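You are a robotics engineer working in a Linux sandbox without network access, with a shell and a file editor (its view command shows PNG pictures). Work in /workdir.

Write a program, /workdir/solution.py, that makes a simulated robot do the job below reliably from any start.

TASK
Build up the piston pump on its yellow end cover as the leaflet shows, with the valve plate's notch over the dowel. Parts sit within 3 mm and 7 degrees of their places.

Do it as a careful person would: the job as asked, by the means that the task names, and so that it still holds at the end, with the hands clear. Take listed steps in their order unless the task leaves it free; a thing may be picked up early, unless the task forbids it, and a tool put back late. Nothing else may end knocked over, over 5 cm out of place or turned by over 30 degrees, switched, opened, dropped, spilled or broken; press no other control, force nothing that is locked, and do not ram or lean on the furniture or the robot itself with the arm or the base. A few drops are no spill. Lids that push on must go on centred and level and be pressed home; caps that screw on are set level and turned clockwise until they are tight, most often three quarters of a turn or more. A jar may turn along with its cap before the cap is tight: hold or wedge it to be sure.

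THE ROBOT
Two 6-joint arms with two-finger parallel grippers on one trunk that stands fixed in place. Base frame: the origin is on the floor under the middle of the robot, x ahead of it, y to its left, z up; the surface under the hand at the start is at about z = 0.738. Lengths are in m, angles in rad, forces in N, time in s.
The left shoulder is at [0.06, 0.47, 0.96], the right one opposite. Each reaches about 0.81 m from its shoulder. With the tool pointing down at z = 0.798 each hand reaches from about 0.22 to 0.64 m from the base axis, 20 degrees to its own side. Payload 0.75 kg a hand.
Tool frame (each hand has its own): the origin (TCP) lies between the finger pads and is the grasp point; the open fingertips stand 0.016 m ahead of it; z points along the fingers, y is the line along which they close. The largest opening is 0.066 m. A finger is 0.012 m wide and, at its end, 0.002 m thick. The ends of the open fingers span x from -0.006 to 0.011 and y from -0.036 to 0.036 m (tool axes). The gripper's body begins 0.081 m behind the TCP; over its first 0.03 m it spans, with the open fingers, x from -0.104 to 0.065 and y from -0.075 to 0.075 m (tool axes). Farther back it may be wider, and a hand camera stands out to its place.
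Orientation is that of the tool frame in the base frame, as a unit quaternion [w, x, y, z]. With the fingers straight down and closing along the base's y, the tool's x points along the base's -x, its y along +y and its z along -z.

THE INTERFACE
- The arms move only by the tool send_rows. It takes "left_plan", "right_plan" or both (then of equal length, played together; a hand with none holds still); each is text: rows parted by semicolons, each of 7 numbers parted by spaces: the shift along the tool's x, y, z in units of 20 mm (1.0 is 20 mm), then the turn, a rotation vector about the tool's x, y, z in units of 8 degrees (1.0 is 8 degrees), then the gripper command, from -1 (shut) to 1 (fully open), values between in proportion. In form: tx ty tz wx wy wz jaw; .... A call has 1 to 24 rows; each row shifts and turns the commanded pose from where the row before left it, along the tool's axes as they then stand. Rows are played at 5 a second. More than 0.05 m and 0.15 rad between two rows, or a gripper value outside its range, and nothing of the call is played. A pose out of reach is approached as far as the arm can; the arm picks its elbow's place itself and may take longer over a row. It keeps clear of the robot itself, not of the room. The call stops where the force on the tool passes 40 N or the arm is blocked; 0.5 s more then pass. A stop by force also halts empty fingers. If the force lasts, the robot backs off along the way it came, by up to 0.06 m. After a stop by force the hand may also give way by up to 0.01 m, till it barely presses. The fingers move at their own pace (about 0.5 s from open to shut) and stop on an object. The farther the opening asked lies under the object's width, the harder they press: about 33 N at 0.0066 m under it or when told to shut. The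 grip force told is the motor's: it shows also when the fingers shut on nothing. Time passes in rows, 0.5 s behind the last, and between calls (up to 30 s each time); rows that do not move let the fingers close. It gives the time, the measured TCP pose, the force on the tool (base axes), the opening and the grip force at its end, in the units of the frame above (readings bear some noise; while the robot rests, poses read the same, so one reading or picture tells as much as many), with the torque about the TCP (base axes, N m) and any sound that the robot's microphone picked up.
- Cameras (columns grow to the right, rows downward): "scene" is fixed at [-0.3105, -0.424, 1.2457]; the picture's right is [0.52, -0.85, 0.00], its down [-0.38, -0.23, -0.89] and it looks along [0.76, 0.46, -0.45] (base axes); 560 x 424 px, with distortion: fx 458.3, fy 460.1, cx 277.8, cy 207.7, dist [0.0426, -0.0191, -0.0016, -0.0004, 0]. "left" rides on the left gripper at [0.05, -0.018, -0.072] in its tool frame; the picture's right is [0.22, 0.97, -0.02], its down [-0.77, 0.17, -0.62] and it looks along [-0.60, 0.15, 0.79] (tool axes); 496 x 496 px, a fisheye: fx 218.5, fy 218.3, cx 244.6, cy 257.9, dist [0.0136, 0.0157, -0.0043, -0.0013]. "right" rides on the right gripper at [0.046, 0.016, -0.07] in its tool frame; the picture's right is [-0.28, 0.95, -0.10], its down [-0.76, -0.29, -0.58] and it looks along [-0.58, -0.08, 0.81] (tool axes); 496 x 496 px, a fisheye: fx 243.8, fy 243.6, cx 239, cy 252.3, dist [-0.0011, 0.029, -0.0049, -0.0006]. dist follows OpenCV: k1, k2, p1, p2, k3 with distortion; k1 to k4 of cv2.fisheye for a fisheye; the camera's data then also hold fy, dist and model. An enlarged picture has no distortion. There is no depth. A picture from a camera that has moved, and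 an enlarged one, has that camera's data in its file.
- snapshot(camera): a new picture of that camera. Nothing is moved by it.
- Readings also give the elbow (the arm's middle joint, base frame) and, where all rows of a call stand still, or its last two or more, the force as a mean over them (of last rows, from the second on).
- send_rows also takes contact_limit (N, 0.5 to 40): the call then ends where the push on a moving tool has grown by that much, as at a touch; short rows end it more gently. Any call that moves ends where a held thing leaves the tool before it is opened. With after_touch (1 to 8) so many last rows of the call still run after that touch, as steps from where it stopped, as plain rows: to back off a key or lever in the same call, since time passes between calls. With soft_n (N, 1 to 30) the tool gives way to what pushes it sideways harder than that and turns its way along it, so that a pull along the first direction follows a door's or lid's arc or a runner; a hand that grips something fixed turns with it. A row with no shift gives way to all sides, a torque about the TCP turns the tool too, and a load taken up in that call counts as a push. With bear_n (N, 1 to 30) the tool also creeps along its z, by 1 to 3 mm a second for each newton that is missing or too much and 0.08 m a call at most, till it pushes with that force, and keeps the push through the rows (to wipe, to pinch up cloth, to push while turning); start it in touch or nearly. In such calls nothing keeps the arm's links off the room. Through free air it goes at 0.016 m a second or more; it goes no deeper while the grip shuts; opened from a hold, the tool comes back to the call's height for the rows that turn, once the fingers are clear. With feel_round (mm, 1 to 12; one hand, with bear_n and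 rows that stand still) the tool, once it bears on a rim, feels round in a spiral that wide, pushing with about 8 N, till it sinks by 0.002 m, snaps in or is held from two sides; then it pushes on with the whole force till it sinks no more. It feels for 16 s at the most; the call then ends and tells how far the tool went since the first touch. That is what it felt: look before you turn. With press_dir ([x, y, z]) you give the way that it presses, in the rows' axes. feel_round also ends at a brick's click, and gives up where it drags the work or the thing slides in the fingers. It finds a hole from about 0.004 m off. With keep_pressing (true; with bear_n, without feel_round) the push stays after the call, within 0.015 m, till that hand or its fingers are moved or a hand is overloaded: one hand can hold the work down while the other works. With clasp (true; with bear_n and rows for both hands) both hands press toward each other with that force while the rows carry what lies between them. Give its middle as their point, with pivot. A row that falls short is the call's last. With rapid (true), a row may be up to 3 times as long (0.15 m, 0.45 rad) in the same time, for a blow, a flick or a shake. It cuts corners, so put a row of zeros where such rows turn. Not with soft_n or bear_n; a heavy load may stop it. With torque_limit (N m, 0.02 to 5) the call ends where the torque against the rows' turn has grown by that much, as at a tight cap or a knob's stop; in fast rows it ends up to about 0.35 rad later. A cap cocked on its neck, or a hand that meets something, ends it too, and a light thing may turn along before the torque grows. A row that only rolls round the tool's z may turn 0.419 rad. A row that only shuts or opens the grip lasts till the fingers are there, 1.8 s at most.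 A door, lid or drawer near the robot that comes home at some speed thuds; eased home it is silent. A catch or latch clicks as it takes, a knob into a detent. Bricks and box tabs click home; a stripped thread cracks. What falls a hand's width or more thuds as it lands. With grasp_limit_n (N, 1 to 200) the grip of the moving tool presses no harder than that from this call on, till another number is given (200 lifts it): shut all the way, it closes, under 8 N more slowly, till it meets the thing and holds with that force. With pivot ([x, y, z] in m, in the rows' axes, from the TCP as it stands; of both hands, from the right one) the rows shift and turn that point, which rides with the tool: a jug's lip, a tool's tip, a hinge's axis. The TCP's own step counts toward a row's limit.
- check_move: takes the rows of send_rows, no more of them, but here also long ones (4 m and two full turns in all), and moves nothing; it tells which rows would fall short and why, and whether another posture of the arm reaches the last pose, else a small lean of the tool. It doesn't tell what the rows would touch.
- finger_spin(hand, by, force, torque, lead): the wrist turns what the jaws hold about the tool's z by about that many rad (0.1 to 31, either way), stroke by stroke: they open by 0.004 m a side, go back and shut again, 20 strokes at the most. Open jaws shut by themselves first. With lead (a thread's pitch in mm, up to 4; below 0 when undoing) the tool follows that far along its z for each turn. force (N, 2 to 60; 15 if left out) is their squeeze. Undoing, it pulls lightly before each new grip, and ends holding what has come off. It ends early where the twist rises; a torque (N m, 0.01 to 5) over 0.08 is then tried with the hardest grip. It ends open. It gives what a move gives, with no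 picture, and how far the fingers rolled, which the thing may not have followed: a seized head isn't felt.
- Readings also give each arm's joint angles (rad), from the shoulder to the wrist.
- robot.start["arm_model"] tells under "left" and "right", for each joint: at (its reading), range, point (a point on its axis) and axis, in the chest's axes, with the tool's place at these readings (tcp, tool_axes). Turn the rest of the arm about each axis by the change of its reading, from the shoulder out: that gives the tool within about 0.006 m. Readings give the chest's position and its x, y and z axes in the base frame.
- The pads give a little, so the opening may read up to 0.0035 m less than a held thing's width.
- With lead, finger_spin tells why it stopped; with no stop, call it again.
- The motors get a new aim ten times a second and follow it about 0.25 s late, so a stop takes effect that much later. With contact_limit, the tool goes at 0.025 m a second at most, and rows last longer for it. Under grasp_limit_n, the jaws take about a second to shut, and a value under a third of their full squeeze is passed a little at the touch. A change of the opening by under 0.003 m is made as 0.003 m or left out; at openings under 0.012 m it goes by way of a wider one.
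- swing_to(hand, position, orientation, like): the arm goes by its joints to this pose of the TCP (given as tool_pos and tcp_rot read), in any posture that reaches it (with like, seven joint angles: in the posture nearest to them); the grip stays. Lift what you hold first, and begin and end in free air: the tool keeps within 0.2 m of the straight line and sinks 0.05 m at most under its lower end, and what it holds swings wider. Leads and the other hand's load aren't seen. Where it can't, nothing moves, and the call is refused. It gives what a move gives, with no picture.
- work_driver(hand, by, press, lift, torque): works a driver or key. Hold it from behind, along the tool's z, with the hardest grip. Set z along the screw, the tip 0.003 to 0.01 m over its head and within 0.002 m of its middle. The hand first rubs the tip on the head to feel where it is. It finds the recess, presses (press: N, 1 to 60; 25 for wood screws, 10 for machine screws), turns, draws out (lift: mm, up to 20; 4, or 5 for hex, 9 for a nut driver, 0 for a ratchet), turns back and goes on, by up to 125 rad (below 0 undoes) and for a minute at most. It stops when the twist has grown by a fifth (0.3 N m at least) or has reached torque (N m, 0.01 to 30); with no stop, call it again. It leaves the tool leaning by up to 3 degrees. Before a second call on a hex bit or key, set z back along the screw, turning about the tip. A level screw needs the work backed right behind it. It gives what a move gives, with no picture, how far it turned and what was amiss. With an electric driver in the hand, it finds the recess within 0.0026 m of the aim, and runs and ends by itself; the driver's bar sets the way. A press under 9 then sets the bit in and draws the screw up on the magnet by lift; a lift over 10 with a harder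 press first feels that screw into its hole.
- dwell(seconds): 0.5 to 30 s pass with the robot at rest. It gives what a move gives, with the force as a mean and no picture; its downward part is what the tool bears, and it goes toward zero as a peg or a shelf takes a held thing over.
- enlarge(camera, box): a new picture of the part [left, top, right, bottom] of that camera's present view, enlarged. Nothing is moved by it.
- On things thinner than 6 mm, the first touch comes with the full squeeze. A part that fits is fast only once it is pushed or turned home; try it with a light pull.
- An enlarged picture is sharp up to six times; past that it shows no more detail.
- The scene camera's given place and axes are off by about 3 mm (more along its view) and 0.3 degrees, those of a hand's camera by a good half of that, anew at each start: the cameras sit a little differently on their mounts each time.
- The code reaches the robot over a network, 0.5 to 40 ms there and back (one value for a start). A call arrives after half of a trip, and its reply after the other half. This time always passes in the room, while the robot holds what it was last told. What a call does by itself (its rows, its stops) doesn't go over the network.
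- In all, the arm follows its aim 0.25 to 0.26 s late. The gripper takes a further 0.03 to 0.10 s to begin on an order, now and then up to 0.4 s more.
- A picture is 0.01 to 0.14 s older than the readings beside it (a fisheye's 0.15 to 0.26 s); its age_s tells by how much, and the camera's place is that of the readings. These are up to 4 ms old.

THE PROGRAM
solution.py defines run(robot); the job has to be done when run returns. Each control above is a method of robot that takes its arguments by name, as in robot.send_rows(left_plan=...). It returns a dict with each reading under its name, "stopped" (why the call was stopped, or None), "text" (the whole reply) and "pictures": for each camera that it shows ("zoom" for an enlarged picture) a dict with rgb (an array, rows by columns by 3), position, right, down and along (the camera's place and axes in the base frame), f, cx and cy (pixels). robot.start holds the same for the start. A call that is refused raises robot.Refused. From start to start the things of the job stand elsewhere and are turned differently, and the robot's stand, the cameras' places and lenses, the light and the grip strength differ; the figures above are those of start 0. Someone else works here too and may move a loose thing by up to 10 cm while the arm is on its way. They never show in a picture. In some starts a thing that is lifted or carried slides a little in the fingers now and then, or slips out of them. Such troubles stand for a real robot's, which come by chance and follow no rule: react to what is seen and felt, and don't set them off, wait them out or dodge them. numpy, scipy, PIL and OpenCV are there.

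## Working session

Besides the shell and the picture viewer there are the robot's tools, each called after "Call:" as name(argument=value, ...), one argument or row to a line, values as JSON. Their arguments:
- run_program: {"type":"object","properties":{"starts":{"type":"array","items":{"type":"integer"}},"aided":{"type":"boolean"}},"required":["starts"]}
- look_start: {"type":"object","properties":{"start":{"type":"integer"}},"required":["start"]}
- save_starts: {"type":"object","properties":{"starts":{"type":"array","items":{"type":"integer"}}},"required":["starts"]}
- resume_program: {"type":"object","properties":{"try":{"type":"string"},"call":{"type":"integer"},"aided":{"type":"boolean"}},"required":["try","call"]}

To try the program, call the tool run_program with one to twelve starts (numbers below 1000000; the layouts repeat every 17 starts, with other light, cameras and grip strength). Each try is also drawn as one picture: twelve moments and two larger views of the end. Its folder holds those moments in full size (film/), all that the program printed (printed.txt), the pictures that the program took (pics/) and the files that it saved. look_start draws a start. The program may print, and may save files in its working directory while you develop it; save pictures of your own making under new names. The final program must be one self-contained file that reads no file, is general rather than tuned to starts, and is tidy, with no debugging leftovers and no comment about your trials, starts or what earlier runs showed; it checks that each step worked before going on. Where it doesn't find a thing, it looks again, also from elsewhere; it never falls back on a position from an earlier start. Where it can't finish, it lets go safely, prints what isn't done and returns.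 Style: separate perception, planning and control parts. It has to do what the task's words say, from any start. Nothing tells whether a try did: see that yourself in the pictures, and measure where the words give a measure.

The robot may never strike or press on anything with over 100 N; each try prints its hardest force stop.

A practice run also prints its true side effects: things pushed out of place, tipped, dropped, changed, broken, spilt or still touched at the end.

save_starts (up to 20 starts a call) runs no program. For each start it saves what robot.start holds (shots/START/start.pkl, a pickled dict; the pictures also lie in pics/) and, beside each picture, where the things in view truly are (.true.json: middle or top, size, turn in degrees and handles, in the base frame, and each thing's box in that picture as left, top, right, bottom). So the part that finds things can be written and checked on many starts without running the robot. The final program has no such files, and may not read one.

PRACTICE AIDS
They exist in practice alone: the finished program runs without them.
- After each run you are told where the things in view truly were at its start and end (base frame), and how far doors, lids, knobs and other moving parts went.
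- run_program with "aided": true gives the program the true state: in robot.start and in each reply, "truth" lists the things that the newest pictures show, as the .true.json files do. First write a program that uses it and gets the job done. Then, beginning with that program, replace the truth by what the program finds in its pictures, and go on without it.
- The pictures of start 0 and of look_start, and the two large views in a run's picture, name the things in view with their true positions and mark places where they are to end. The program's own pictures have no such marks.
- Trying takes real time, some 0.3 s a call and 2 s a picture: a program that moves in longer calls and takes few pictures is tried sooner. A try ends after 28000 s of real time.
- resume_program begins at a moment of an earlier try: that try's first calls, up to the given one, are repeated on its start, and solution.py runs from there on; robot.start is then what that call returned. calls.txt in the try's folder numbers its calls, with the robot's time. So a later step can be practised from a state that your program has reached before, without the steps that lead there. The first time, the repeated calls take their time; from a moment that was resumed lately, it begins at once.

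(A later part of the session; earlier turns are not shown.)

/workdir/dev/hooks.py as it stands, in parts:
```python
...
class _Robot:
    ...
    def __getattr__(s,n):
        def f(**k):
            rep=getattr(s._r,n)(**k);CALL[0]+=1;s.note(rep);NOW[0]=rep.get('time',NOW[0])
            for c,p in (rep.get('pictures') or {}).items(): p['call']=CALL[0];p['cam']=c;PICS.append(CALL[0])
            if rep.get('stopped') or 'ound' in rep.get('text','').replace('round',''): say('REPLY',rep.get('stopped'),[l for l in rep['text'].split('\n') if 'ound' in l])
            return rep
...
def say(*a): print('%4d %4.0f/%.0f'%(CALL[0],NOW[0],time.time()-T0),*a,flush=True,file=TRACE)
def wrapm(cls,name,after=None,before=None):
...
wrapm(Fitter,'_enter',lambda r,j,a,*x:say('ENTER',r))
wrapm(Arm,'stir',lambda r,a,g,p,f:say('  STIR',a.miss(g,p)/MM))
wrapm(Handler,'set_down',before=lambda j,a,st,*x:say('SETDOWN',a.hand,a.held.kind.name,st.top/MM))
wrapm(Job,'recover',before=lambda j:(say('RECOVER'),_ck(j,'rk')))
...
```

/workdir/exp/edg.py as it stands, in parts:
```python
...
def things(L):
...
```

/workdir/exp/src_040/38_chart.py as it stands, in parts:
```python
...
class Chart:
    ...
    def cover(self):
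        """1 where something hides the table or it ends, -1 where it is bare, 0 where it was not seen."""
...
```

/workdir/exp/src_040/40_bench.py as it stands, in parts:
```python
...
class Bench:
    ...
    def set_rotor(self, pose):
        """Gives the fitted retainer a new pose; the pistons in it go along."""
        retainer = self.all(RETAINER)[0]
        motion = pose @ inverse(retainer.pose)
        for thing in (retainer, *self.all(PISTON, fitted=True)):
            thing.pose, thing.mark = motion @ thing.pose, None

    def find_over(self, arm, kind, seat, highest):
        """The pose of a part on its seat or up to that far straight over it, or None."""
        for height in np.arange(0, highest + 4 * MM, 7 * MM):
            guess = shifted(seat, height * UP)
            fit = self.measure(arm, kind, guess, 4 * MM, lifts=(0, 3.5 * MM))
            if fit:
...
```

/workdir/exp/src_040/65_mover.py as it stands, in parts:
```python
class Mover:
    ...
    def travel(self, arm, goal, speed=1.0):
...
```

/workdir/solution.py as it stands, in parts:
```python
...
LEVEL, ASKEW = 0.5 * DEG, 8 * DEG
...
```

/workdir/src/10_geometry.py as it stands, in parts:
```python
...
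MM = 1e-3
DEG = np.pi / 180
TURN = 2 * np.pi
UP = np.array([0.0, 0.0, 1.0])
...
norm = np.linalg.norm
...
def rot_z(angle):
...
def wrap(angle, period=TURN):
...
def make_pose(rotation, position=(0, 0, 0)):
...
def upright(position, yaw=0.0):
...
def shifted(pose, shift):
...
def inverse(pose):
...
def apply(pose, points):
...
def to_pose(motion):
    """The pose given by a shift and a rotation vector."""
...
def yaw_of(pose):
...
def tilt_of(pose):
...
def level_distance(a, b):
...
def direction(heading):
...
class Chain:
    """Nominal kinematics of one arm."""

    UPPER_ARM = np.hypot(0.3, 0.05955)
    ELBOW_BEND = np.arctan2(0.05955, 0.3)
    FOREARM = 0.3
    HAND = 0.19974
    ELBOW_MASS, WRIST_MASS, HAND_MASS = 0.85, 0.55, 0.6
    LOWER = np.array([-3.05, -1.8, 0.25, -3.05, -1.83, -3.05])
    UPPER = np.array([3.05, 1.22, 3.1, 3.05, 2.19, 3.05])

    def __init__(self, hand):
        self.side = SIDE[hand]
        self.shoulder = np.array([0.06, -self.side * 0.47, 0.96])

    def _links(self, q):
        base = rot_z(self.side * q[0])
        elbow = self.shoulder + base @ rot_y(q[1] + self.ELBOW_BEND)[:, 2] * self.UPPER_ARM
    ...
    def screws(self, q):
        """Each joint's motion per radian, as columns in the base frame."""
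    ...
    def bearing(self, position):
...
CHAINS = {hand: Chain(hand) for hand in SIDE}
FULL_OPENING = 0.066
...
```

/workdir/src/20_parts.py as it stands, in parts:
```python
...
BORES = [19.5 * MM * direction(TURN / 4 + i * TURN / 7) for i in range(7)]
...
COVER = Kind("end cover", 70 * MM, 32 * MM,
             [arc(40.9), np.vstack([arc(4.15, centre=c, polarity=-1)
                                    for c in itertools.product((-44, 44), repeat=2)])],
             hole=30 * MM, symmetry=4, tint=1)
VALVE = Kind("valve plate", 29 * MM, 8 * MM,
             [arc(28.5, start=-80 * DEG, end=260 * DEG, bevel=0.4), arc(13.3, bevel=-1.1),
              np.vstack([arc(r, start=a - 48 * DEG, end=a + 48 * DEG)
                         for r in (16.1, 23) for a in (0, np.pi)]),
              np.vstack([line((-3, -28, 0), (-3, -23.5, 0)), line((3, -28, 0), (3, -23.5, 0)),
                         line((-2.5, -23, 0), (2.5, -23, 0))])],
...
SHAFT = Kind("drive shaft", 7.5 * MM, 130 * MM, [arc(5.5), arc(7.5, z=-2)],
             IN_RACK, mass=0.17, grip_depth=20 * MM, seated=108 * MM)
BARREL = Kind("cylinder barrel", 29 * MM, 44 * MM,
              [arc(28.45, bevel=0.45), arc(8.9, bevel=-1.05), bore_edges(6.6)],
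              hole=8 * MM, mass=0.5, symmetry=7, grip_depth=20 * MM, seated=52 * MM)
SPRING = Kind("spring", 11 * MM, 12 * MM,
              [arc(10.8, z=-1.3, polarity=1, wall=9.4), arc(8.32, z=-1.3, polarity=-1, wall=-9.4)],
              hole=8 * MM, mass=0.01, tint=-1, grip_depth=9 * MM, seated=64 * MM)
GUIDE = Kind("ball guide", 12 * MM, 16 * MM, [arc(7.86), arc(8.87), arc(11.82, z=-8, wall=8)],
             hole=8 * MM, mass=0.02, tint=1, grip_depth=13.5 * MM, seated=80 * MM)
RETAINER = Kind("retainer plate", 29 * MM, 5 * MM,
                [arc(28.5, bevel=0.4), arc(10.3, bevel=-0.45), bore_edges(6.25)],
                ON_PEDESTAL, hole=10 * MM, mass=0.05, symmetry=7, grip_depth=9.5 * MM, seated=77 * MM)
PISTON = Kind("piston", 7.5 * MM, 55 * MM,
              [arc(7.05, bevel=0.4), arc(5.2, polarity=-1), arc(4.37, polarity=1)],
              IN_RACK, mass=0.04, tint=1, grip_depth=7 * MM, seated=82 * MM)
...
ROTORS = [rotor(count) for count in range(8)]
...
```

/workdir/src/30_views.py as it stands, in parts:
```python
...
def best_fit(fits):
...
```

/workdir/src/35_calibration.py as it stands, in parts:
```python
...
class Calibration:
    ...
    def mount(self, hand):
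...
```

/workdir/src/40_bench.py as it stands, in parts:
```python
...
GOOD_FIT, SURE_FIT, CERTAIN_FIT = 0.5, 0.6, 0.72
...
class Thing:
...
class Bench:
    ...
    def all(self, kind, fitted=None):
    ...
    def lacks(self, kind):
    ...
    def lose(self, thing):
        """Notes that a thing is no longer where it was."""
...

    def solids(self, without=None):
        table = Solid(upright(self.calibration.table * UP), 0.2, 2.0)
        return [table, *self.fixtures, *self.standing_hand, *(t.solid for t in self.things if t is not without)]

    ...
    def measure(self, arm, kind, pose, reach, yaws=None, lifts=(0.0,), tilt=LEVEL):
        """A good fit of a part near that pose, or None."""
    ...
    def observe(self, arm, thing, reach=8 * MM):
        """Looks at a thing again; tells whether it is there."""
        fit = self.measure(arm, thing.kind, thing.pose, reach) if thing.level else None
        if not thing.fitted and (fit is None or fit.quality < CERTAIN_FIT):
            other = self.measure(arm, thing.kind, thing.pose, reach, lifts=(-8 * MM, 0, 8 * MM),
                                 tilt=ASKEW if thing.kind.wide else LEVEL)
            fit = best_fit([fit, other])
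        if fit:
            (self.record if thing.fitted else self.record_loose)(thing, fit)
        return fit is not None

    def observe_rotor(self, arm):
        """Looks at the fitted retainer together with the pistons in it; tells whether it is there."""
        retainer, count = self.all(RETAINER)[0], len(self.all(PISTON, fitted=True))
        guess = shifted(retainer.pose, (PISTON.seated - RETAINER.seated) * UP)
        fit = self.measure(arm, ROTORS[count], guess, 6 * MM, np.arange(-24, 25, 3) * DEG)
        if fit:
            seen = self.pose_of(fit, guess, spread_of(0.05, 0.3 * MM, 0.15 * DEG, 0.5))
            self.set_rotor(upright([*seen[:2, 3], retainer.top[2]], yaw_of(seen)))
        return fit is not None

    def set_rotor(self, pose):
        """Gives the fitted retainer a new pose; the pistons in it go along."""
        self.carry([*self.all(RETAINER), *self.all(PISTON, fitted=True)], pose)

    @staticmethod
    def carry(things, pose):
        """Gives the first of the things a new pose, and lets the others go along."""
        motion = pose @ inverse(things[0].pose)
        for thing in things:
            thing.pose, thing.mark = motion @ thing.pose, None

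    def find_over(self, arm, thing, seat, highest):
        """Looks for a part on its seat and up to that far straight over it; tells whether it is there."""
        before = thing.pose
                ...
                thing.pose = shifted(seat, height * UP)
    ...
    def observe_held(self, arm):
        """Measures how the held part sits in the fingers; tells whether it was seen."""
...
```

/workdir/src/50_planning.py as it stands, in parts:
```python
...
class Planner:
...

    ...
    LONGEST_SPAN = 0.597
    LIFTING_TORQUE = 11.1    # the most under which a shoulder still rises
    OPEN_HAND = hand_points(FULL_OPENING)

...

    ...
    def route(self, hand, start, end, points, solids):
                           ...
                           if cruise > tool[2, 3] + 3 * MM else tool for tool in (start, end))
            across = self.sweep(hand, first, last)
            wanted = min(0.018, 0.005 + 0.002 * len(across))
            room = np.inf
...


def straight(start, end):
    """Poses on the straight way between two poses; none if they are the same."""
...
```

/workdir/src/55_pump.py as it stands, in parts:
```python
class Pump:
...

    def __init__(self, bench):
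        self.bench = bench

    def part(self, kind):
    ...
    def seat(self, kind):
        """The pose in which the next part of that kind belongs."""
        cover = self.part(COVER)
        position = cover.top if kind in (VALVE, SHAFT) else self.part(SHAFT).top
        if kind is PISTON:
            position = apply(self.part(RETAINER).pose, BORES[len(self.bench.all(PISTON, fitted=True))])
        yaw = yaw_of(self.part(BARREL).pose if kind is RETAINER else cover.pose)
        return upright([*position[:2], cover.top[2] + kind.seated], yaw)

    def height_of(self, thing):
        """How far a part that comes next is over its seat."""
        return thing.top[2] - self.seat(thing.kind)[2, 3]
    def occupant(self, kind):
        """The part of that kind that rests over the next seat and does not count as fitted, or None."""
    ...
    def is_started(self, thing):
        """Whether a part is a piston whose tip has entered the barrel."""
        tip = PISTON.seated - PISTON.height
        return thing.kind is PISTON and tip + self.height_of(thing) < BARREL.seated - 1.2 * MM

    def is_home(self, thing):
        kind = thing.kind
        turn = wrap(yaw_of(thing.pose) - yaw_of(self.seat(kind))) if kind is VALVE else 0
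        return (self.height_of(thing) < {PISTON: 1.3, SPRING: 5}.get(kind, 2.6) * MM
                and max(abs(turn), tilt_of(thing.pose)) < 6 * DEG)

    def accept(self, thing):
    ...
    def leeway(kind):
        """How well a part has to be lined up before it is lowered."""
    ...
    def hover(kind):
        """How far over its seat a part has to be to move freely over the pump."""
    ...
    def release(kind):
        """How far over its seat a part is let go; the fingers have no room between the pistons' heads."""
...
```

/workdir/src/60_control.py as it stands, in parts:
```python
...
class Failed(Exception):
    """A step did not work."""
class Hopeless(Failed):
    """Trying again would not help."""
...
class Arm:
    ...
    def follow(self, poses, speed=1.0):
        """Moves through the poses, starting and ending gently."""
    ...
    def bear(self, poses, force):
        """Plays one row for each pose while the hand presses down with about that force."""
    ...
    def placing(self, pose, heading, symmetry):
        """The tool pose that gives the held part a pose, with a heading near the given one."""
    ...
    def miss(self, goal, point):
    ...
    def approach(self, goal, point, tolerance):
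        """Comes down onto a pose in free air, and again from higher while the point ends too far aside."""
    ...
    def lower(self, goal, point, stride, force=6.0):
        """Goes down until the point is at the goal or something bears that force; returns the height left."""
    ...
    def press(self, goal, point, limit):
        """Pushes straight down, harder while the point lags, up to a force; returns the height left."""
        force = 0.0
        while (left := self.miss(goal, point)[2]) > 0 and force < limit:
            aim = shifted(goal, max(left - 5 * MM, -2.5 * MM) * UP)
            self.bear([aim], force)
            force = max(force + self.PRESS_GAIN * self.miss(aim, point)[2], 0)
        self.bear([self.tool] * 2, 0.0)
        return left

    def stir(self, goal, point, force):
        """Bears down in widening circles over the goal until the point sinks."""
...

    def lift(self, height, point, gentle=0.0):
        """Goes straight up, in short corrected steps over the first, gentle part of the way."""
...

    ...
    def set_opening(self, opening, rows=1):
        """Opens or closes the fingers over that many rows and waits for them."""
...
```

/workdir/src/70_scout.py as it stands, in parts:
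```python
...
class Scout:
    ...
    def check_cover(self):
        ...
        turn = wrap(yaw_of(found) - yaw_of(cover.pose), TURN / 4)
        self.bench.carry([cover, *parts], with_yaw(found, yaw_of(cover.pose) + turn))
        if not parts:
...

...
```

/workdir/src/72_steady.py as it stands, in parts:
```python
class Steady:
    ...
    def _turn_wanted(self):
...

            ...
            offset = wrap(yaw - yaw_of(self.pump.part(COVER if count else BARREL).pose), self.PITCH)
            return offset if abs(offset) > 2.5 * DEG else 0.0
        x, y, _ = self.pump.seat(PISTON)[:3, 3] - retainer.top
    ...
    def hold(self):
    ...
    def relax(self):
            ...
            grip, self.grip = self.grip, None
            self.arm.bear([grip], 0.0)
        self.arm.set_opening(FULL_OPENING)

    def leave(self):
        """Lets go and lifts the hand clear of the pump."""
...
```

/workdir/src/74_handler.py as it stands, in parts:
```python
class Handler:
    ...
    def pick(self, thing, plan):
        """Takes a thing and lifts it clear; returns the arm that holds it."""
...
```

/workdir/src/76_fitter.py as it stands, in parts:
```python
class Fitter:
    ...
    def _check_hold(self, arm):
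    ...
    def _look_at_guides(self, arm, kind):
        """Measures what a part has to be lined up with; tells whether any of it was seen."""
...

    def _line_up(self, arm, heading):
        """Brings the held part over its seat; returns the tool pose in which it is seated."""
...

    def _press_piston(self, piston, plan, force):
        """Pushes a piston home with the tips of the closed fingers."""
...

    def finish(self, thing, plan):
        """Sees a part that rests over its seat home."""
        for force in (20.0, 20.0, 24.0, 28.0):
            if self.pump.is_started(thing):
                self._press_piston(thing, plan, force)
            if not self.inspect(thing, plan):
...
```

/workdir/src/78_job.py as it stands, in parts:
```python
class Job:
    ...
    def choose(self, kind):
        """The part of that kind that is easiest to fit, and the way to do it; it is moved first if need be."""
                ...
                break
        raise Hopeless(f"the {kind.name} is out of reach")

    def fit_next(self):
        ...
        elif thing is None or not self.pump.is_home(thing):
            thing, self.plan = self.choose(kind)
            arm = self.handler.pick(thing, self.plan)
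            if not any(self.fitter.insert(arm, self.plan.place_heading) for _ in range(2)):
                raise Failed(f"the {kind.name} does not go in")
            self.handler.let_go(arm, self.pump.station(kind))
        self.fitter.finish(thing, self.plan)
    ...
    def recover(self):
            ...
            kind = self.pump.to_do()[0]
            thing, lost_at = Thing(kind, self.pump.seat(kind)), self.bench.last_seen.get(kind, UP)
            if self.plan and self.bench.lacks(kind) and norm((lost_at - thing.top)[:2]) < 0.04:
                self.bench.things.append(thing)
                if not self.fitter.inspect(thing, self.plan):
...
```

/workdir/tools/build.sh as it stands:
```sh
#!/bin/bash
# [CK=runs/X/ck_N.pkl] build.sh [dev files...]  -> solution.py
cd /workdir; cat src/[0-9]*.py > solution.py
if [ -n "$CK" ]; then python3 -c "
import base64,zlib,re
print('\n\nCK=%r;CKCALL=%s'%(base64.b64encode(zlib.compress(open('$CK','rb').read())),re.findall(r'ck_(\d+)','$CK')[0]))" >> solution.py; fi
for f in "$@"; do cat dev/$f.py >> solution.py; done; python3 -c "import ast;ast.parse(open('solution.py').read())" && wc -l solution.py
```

```bash
cd /workdir; python3 - <<'E'
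from tools.sub import sub
sub('10_geometry.py','''    LOWER = np.array([-3.05, -1.8, 0.25, -3.05, -1.83, -3.05])
    UPPER = np.array([3.05, 1.22, 3.1, 3.05, 2.19, 3.05])''','''    LOWER = np.array([-3.02, -1.78, 0.25, -3.02, -1.8, -3.02])
    UPPER = np.array([3.02, 1.205, 3.07, 3.02, 2.16, 3.02])''')

# bench
sub('40_bench.py','''        fit = self.measure(arm, thing.kind, thing.pose, reach) if thing.level else None
        if not thing.fitted and (fit is None or fit.quality < CERTAIN_FIT):
            other = self.measure(arm, thing.kind, thing.pose, reach, lifts=(-8 * MM, 0, 8 * MM),
                                 tilt=ASKEW if thing.kind.wide else LEVEL)
            fit = best_fit([fit, other])
        if fit:
            (self.record if thing.fitted else self.record_loose)(thing, fit)
        return fit is not None
''','''        kind, before = thing.kind, thing.pose
        fit = self.measure(arm, kind, before, reach) if thing.level else None
        if not thing.fitted and (fit is None or fit.quality < CERTAIN_FIT):
            other = self.measure(arm, kind, before, reach, lifts=(-8 * MM, 0, 8 * MM), tilt=ASKEW if kind.wide else LEVEL)
            if fit is None or other and other.quality > fit.quality + 0.15:
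                fit = other
        if fit:
            (self.record if thing.fitted else self.record_loose)(thing, fit)
        if kind is COVER and level_distance(thing.pose, before) > 2 * MM:
            self.carry([part for part in self.things if part.fitted and part is not thing], before, thing.pose)
        return fit is not None
''')
sub('40_bench.py','''        fit = self.measure(arm, ROTORS[count], guess, 6 * MM, np.arange(-24, 25, 3) * DEG)
''','''        yaws = np.arange(-24, 25, 3) * DEG
        fit = (self.measure(arm, ROTORS[count], guess, 6 * MM, yaws)
               or self.measure(arm, ROTORS[count], guess, 0.014, yaws, tilt=ASKEW))
''')
sub('40_bench.py','''        self.carry([*self.all(RETAINER), *self.all(PISTON, fitted=True)], pose)

    @staticmethod
    def carry(things, pose):
        """Gives the first of the things a new pose, and lets the others go along."""
        motion = pose @ inverse(things[0].pose)
        for thing in things:
            thing.pose, thing.mark = motion @ thing.pose, None
''','''        retainer = self.all(RETAINER)[0]
        self.carry([retainer, *self.all(PISTON, fitted=True)], retainer.pose, pose)

    @staticmethod
    def carry(things, before, after):
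        """Lets upright things go along with the motion from one upright pose to another."""
        for thing in things:
            pose = after @ inverse(before) @ thing.pose
            thing.pose, thing.mark = upright(pose[:3, 3], yaw_of(pose)), None
''')
sub('70_scout.py','''self.bench.carry([cover, *parts], with_yaw''','''self.bench.carry([cover, *parts], cover.pose, with_yaw''')

# planning
sub('50_planning.py','''    @staticmethod
    def sweep(''','''    def within_bend(self, hand, tool):
        """The pose, tipped about the fingers as far as the wrist's limit calls for."""
        for _ in range(4):
            joints = self.calibration.joints(hand, tool)
            if (excess := joints[4] - self.UPPER[4]) <= 0:
                break
            tipping = to_pose([0, 0, 0, *(-excess * CHAINS[hand].screws(joints)[3:, 4])])
            tool = make_pose((tipping @ tool)[:3, :3], tool[:3, 3])
        return tool

    @staticmethod
    def sweep(''')
sub('50_planning.py','''            across = self.sweep(hand, first, last)
''','''            across = [self.within_bend(hand, tool) for tool in self.sweep(hand, first, last)]
''')
sub('50_planning.py','LIFTING_TORQUE = 11.1','LIFTING_TORQUE = 10.9')

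# pump
sub('55_pump.py','''        cover = self.part(COVER)
        position = cover.top if kind in (VALVE, SHAFT) else self.part(SHAFT).top
        if kind is PISTON:
            position = apply(self.part(RETAINER).pose, BORES[len(self.bench.all(PISTON, fitted=True))])
''','''        cover = self.part(COVER)
        if kind is PISTON:
            position = apply(self.part(RETAINER).pose, BORES[len(self.bench.all(PISTON, fitted=True))])
        elif kind in (VALVE, SHAFT):
            position = cover.top
        else:
            share = (self.mouth(kind) + self.BEARING_DEPTH) / (SHAFT.seated + self.BEARING_DEPTH)
            position = cover.top + share * (self.part(SHAFT).top - cover.top)
''')
sub('55_pump.py','''    def __init__(self, bench):''','''    BEARING_DEPTH = 11 * MM    # the shaft has some play, and leans about a point that far under the cover's face

    def __init__(self, bench):''')
sub('55_pump.py','''        tip = PISTON.seated - PISTON.height
        return thing.kind is PISTON and tip + self.height_of(thing) < BARREL.seated - 1.2 * MM
''','''        tip = PISTON.seated - PISTON.height
        return thing.kind is PISTON and tip + self.height_of(thing) < BARREL.seated - 5 * MM
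''')
sub('55_pump.py','''        kind = thing.kind
        turn = wrap(yaw_of(thing.pose) - yaw_of(self.seat(kind))) if kind is VALVE else 0
        return (self.height_of(thing) < {PISTON: 1.3, SPRING: 5}.get(kind, 2.6) * MM
                and max(abs(turn), tilt_of(thing.pose)) < 6 * DEG)
''','''        kind, seat = thing.kind, self.seat(thing.kind)
        if kind is VALVE and (abs(wrap(yaw_of(thing.pose) - yaw_of(seat))) > 6 * DEG
                              or level_distance(thing.pose, seat) > 1.5 * MM):
            return False
        return (self.height_of(thing) < {VALVE: 1.1, PISTON: 1.3, SPRING: 5}.get(kind, 2.6) * MM
                and tilt_of(thing.pose) < 6 * DEG)
''')
sub('55_pump.py','''    @staticmethod
    def entry(kind):
        """How far over its seat a part is when it first meets what guides it."""
        guides = {VALVE: 6 * MM, SHAFT: 3.5 * MM, RETAINER: GUIDE.seated, PISTON: RETAINER.seated}
        return guides.get(kind, SHAFT.seated) + kind.height - kind.seated
''','''    @staticmethod
    def mouth(kind):
        """How high over the cover's face a part first meets what guides it."""
        return {VALVE: 6 * MM, SHAFT: 3.5 * MM, RETAINER: GUIDE.seated, PISTON: RETAINER.seated}.get(kind, SHAFT.seated)

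    def entry(self, kind):
        """How far over its seat a part is then."""
        return self.mouth(kind) + kind.height - kind.seated
''')

# control
s=open('src/60_control.py').read()
a=s.index('    def stir(');b=s.index('    def lift(')
open('src/60_control.py','w').write(s[:a]+s[b:])
sub('dev/hooks.py',"wrapm(Arm,'stir',lambda r,a,g,p,f:say('  STIR',a.miss(g,p)/MM))\n",'')
sub('72_steady.py','abs(offset) > 2.5 * DEG','abs(offset) > 3 * DEG')
E
tools/t.sh 'PRESS|SITS piston|HELD piston.*$|INSERT piston|STIR' '043_start0' 100 | awk '$1>1060' | cut -d' ' -f1,3-
```

```text
1075 PRESS left 9.7 force 10.0 [-0.3 3.0 10.0]
1091 STIR [-0.3 2.7 9.7]
1097 PRESS left 9.2 force 12.5 [0.4 3.6 9.6]
1098 HELD piston True [0.0 -0.0 0.0] [-0.0 -0.0 0.9] tilt 0.4 M 0.14
1098 INSERT piston True
1114 PRESS left 26.1 force 20.0 [-1.1 1.9 26.8]
1127 SITS piston [1.3 5.9 22.5] -0.0
1144 PRESS left 25.4 force 20.0 [0.0 2.2 26.7]
1157 SITS piston [0.8 6.8 20.8] 0.0
1175 PRESS left 25.4 force 24.0 [-1.5 1.7 26.4]
1188 SITS piston [0.7 4.8 23.6] 0.0
1208 PRESS left 25.8 force 28.0 [-2.0 2.0 27.1]
1221 SITS piston [0.4 6.2 21.8] 0.0
1256 PRESS left 25.9 force 20.0 [1.8 1.6 26.8]
1269 SITS piston [1.1 5.8 22.5] 0.0
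1287 PRESS left 25.3 force 20.0 [2.0 1.6 26.2]
1300 SITS piston [2.1 5.5 22.8] 0.0
1318 PRESS left 25.6 force 24.0 [0.5 0.9 26.5]
1340 SITS piston None 
1349 SITS piston [0.8 6.2 20.2] 0.0
1370 PRESS left 25.2 force 28.0 [1.8 1.2 26.5]
1391 SITS piston None 
1399 SITS piston [1.8 5.2 23.7] -0.0
1446 HELD piston True [-0.0 -0.0 -0.] [-0.7 -0.0 -0.3] tilt 0.2 M 0.13
1451 HELD piston True [-0. -0.0 -0.] [0.0 -0.0 0.0] tilt 0.3 M 0.05
1473 PRESS left 8.1 force 10.0 [1.5 0.9 8.3]
1475 STIR [0.9 -0.0 4.5]
1479 PRESS left -1.6 force 12.5 [0.4 -0.8 -1.8]
1480 HELD piston True [0. -0. 0.] [0.1 0.0 -0.4] tilt 0.1 M 0.08
1480 INSERT piston True
1502 PRESS left 1.2 force 20.0 [-0.3 0.1 2.2]
1512 SITS piston [0.2 -0.4 -1.1] 0.0
```

```bash
cd /workdir; cat > tools/drv.py <<'E'
import re,sys,glob
for f in sorted(glob.glob(f'/workdir/runs/{sys.argv[1]}/trace.txt')):
    on=False;out=[];kind=''
    for l in open(f):
        if 'PICK' in l: kind=l.split()[3]
        n=lambda:[float(x) for x in re.findall(r'-?\d+\.\d*(?:e[-+]\d+)?',l)]
        if ' step' in l: last=n()
        if 'ENTER True' in l and kind=='piston': on=True;out=[f.split('/')[-2],l.split()[0],'(%.1f,%.1f)'%(last[0],last[1])]
        elif on and 'bear r' in l: v=n();out.append('%.0fN:%.0f(%.1f,%.1f)'%(v[0],v[1]%100,v[2],v[3]))
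        elif on and 'PRESS' in l: on=False;print(*out[:-1],'L%.1f'%n()[0])
E
python3 tools/drv.py '043*'
```

```text
043_start0 626 (2.2,1.2) 0N:2(1.1,0.5) 3N:0(0.9,0.1) 4N:96(0.8,-0.2) 4N:91(0.5,-0.5) 4N:85(0.4,-0.2) 4N:82(0.5,-0.3) 5N:80(0.8,0.6) 7N:80(1.0,0.6) 10N:80(1.2,0.6) L8.5
043_start0 741 (2.0,3.5) 0N:96(0.6,0.3) 2N:90(0.3,0.3) 2N:86(0.5,0.5) 2N:81(0.6,0.7) 3N:78(0.9,0.8) 4N:78(1.1,1.2) 6N:77(1.2,1.3) 9N:77(1.3,1.3) L8.2
043_start0 841 (1.6,0.4) 0N:2(1.8,0.9) 3N:97(0.8,0.5) 2N:91(1.1,0.1) 2N:88(1.0,0.1) 3N:82(0.6,-0.1) 3N:80(1.0,0.4) 4N:80(1.3,0.6) 7N:79(1.5,0.7) 9N:70(0.2,-1.7) L-1.8
043_start0 942 (2.0,3.0) 0N:99(1.0,2.0) 3N:95(0.2,0.9) 3N:91(0.2,0.5) 4N:85(-0.1,-0.2) 3N:81(0.5,-0.1) 4N:79(0.7,0.4) 5N:71(0.7,-0.7) 4N:66(0.6,-1.3) L-5.0
043_start0 1066 (1.6,3.4) 0N:1(1.0,5.6) 3N:98(-0.1,5.4) 4N:96(-0.3,4.8) 6N:91(-0.3,4.1) 6N:86(-0.2,3.2) 6N:80(-0.1,2.8) 5N:79(-0.2,3.1) 7N:79(-0.0,3.3) L9.7
043_start0 1463 (0.9,1.2) 0N:4(0.6,0.7) 3N:1(0.5,1.0) 4N:98(0.6,1.0) 5N:93(0.7,0.6) 5N:88(0.8,0.6) 5N:83(0.8,0.5) 5N:79(0.7,0.5) 6N:79(1.2,0.7) 8N:79(1.6,0.8) L8.1
043_start8 660 (1.6,1.4) 0N:96(2.0,1.5) 3N:91(1.4,0.5) 2N:86(1.0,0.4) 3N:81(0.6,0.2) 3N:76(0.6,-0.0) 3N:74(1.1,0.7) 4N:65(-0.1,-0.9) L-0.5
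043_start8 757 (1.3,1.5) 0N:99(1.0,1.3) 3N:98(0.2,0.9) 5N:92(-0.5,-0.6) 4N:86(-0.6,-0.7) 4N:82(-0.2,-0.5) 4N:78(-0.2,-0.5) 4N:74(-0.0,-0.6) 5N:67(-0.4,-1.3) 4N:66(-0.3,-1.3) 6N:64(0.5,-0.8) L-1.7
043_start8 863 (0.1,1.3) 0N:96(-1.6,-1.0) 3N:88(-2.3,-1.7) 0N:87(-0.8,-1.2) 3N:81(-0.3,-1.2) 3N:76(-0.2,-1.1) 2N:70(-0.3,-0.9) 2N:66(0.6,0.1) 2N:63(0.5,0.2) L-2.1
043_start8 954 (1.0,0.4) 0N:94(0.7,0.4) 3N:90(0.2,-0.3) 3N:85(0.3,-0.4) 3N:80(0.4,-0.8) 3N:75(0.7,-0.2) 3N:74(1.3,0.7) 6N:65(-0.2,-1.2) L-0.4
043_start8 1043 (2.2,3.2) 0N:96(0.8,1.9) 3N:92(-0.0,0.1) 3N:84(-0.6,-0.8) 1N:81(0.1,-0.5) 2N:78(0.6,-0.2) 3N:76(0.6,0.1) 5N:66(-0.1,-1.4) L-0.8
043_start8 1135 (1.8,1.8) 0N:95(1.3,1.6) 3N:91(0.2,0.3) 4N:88(-0.9,-1.1) 5N:83(-0.9,-1.2) 4N:77(-0.6,-1.2) 4N:74(-0.5,-1.1) 5N:67(-0.5,-0.8) 4N:62(-0.6,-1.0) L-3.1
043_start8 1222 (2.5,1.6) 0N:95(2.3,0.8) 2N:93(1.7,0.2) 3N:85(0.4,-1.4) 1N:82(0.8,-0.7) 3N:76(0.4,-0.7) 2N:72(0.7,-0.5) 3N:67(0.8,-0.7) 3N:64(0.3,-0.5) L-2.7
```

```bash
cd /workdir; python3 - <<'E'
from tools.sub import sub
sub('60_control.py','''        force = 0.0
        while (left := self.miss(goal, point)[2]) > 0 and force < limit:
            aim = shifted(goal, max(left - 5 * MM, -2.5 * MM) * UP)
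            self.bear([aim], force)
            force = max(force + self.PRESS_GAIN * self.miss(aim, point)[2], 0)
''','''        force, trim = 0.0, np.zeros(2)
        while (left := self.miss(goal, point)[2]) > 0 and force < limit:
            height = max(left - 5 * MM, -2.5 * MM)
            self.bear([shifted(goal, [*trim, height])], force)
            *aside, above = self.miss(goal, point)
            force = max(force + self.PRESS_GAIN * (above - height), 0)
            trim = 0.8 * trim - 0.7 * (aside - np.clip(aside, -0.8 * MM, 0.8 * MM))
''')
s=open('src/76_fitter.py').read()
a=s.index('    def _line_up(');b=s.index('    def _press_piston(')
s=s[:a]+'''    def _seated(self, arm, heading, height=0.0):
        """The tool pose in which the held part is that far over its seat."""
        kind = arm.held.kind
        return shifted(arm.placing(self.pump.seat(kind), heading, kind.symmetry), height * UP)

    def _line_up(self, arm, heading):
        """Brings the held part over its seat, by way of a place from where the camera sees past it."""
        kind, pump = arm.held.kind, self.pump
        over = self._seated(arm, heading, pump.hover(kind) + 4 * MM)
        sight = apply(over, arm.hold[:3, 3]) - apply(over, self.bench.calibration.mount(arm.hand)[:3, 3])
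        shadow = max(kind.radius + sight @ direction(heading), 0) * kind.height / -sight[2]
        aside = pump.part(COVER).top - pump.seat(kind)[:3, 3] - (0.032 + kind.radius + shadow) * direction(heading)
        self.mover.travel(arm, shifted(over, aside * [1, 1, 0]), 0.7)
        if kind is PISTON:
            self.steady.hold()
        self._check_hold(arm)
        if not self._look_at_guides(arm, kind):
            raise Failed("the pump is not where it was")
        arm.follow(straight(arm.tool, self._seated(arm, heading, pump.hover(kind))), 0.4)
        self._check_hold(arm)
        if kind is PISTON:
            self.bench.observe_rotor(arm)

    @staticmethod
    def _aims(kind):
        """Where a part is tried in turn, outward from the shoulder and across; an arm that bears down slides outward.

        A slender part, which may hang askew, is tried all round.
        """
        if kind.slender:
            return [(-0.5, 0, 0), *(2.2 * direction(sixth * TURN / 6) - (0.5, 0, 0) for sixth in (3, 1, 5, 2, 4, 0))]
        return [(-0.7, 0, 0), (-1.2, 0.8, 0), (-1.2, -0.8, 0), (-2, 0, 0)]

    def _enter(self, arm, heading):
        """Lowers the held part onto what guides it; tells whether it went on."""
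        kind = arm.held.kind
        entry, bite = self.pump.entry(kind), (7.5 if kind is PISTON else 5.5) * MM
        for aim in self._aims(kind):
            mouth = self._seated(arm, heading, entry)
            goal = shifted(mouth, rot_z(arm.chain.bearing(mouth[:3, 3])) @ aim * MM)
            arm.approach(shifted(goal, 2 * MM * UP), arm.foot, self.pump.leeway(kind))
            if (arm.lower(shifted(goal, -bite * UP), arm.foot, 4 * MM, 5.0) < 3.6 * MM
                    and (kind is not VALVE or norm(arm.miss(mouth, arm.foot)[:2]) < 2.2 * MM)):
                return True
            arm.lift(0.011, arm.foot, 0.011)
            self._check_hold(arm)
        return False

    def _drive_piston(self, arm, heading):
        """Pushes the held piston through the retainer; tells whether its tip has found the bore."""
        goal = self._seated(arm, heading, self.pump.release(PISTON))
        return arm.press(goal, arm.hold[:3, 3], 12.0) < 8.9 * MM and self.bench.observe_held(arm)

    def insert(self, arm, heading):
        """Lines the held part up and lowers it as far as the fingers can; tells whether it went on."""
        kind = arm.held.kind
        self._line_up(arm, heading)
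        if self._enter(arm, heading):
            if kind is not PISTON:
                arm.lower(self._seated(arm, heading), arm.foot, 0.013)
            if kind is not PISTON or self._drive_piston(arm, heading):
                return True
        below = -arm.miss(self._seated(arm, heading, self.pump.hover(kind)), arm.foot)[2]
        arm.lift(below, arm.foot, max(below - 8 * MM, 0))
        self.steady.relax()
        return False

'''+s[b:]
s=s.replace('''    def finish(self, thing, plan):
        """Sees a part that rests over its seat home."""
        for force in (20.0, 20.0, 24.0, 28.0):
            if self.pump.is_started(thing):
''','''    def finish(self, thing, plan):
        """Sees a part that rests over its seat home."""
        for force in (20.0, 20.0, 24.0, 28.0):
            if thing.kind is PISTON:
''')
open('src/76_fitter.py','w').write(s)
sub('72_steady.py','''            self.arm.bear([grip], 0.0)
        self.arm.set_opening(FULL_OPENING)
''','''            self.arm.bear([grip], 0.0)
        if self.present:
            self.arm.set_opening(FULL_OPENING)
''')
sub('78_job.py','''            thing, self.plan = self.choose(kind)
            arm = self.handler.pick(thing, self.plan)
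''','''            thing, self.plan = self.choose(kind)
            if kind is PISTON and thing is self.pump.occupant(kind):
                self.steady.hold()
            arm = self.handler.pick(thing, self.plan)
''')
sub('78_job.py','''        raise Hopeless(f"the {kind.name} is out of reach")''','''        for thing in things:
            self.bench.lose(thing)
        raise Failed(f"the {kind.name} is out of reach")''')
sub('78_job.py','''            thing, lost_at = Thing(kind, self.pump.seat(kind)), self.bench.last_seen.get(kind, UP)
            if self.plan and self.bench.lacks(kind) and norm((lost_at - thing.top)[:2]) < 0.04:
''','''            thing = Thing(kind, self.pump.seat(kind))
            if self.plan and self.bench.lost_near(kind, thing.top):
''')
sub('40_bench.py','''    def solids(self''','''    def lost_near(self, kind, place):
        return self.lacks(kind) and kind in self.last_seen and norm((self.last_seen[kind] - place)[:2]) < 0.04

    def solids(self''')
sub('dev/hooks.py',"if rep.get('stopped') or","if 'out of reach' in rep.get('text',''): say('REPLY',[l for l in rep['text'].split('\\n') if 'reach' in l])\n            if rep.get('stopped') or")
E
tools/build.sh; python3 tools/lint.py; tools/build.sh hooks
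```

```text
2447 solution.py
undefined top self
unused ['run']
unknown attrs {'Refused'}
long [980]
2531 solution.py
```

```bash
cd /workdir; python3 - <<'E'
from tools.sub import sub
sub('40_bench.py','''            other = self.measure(arm, kind, before, reach, lifts=(-8 * MM, 0, 8 * MM), tilt=ASKEW if kind.wide else LEVEL)
''','''            other = self.measure(arm, kind, before, reach, lifts=(-8 * MM, 0, 8 * MM),
                                 tilt=ASKEW if kind.wide else LEVEL)
''')
E
tools/build.sh hooks
```

```text
2532 solution.py
```

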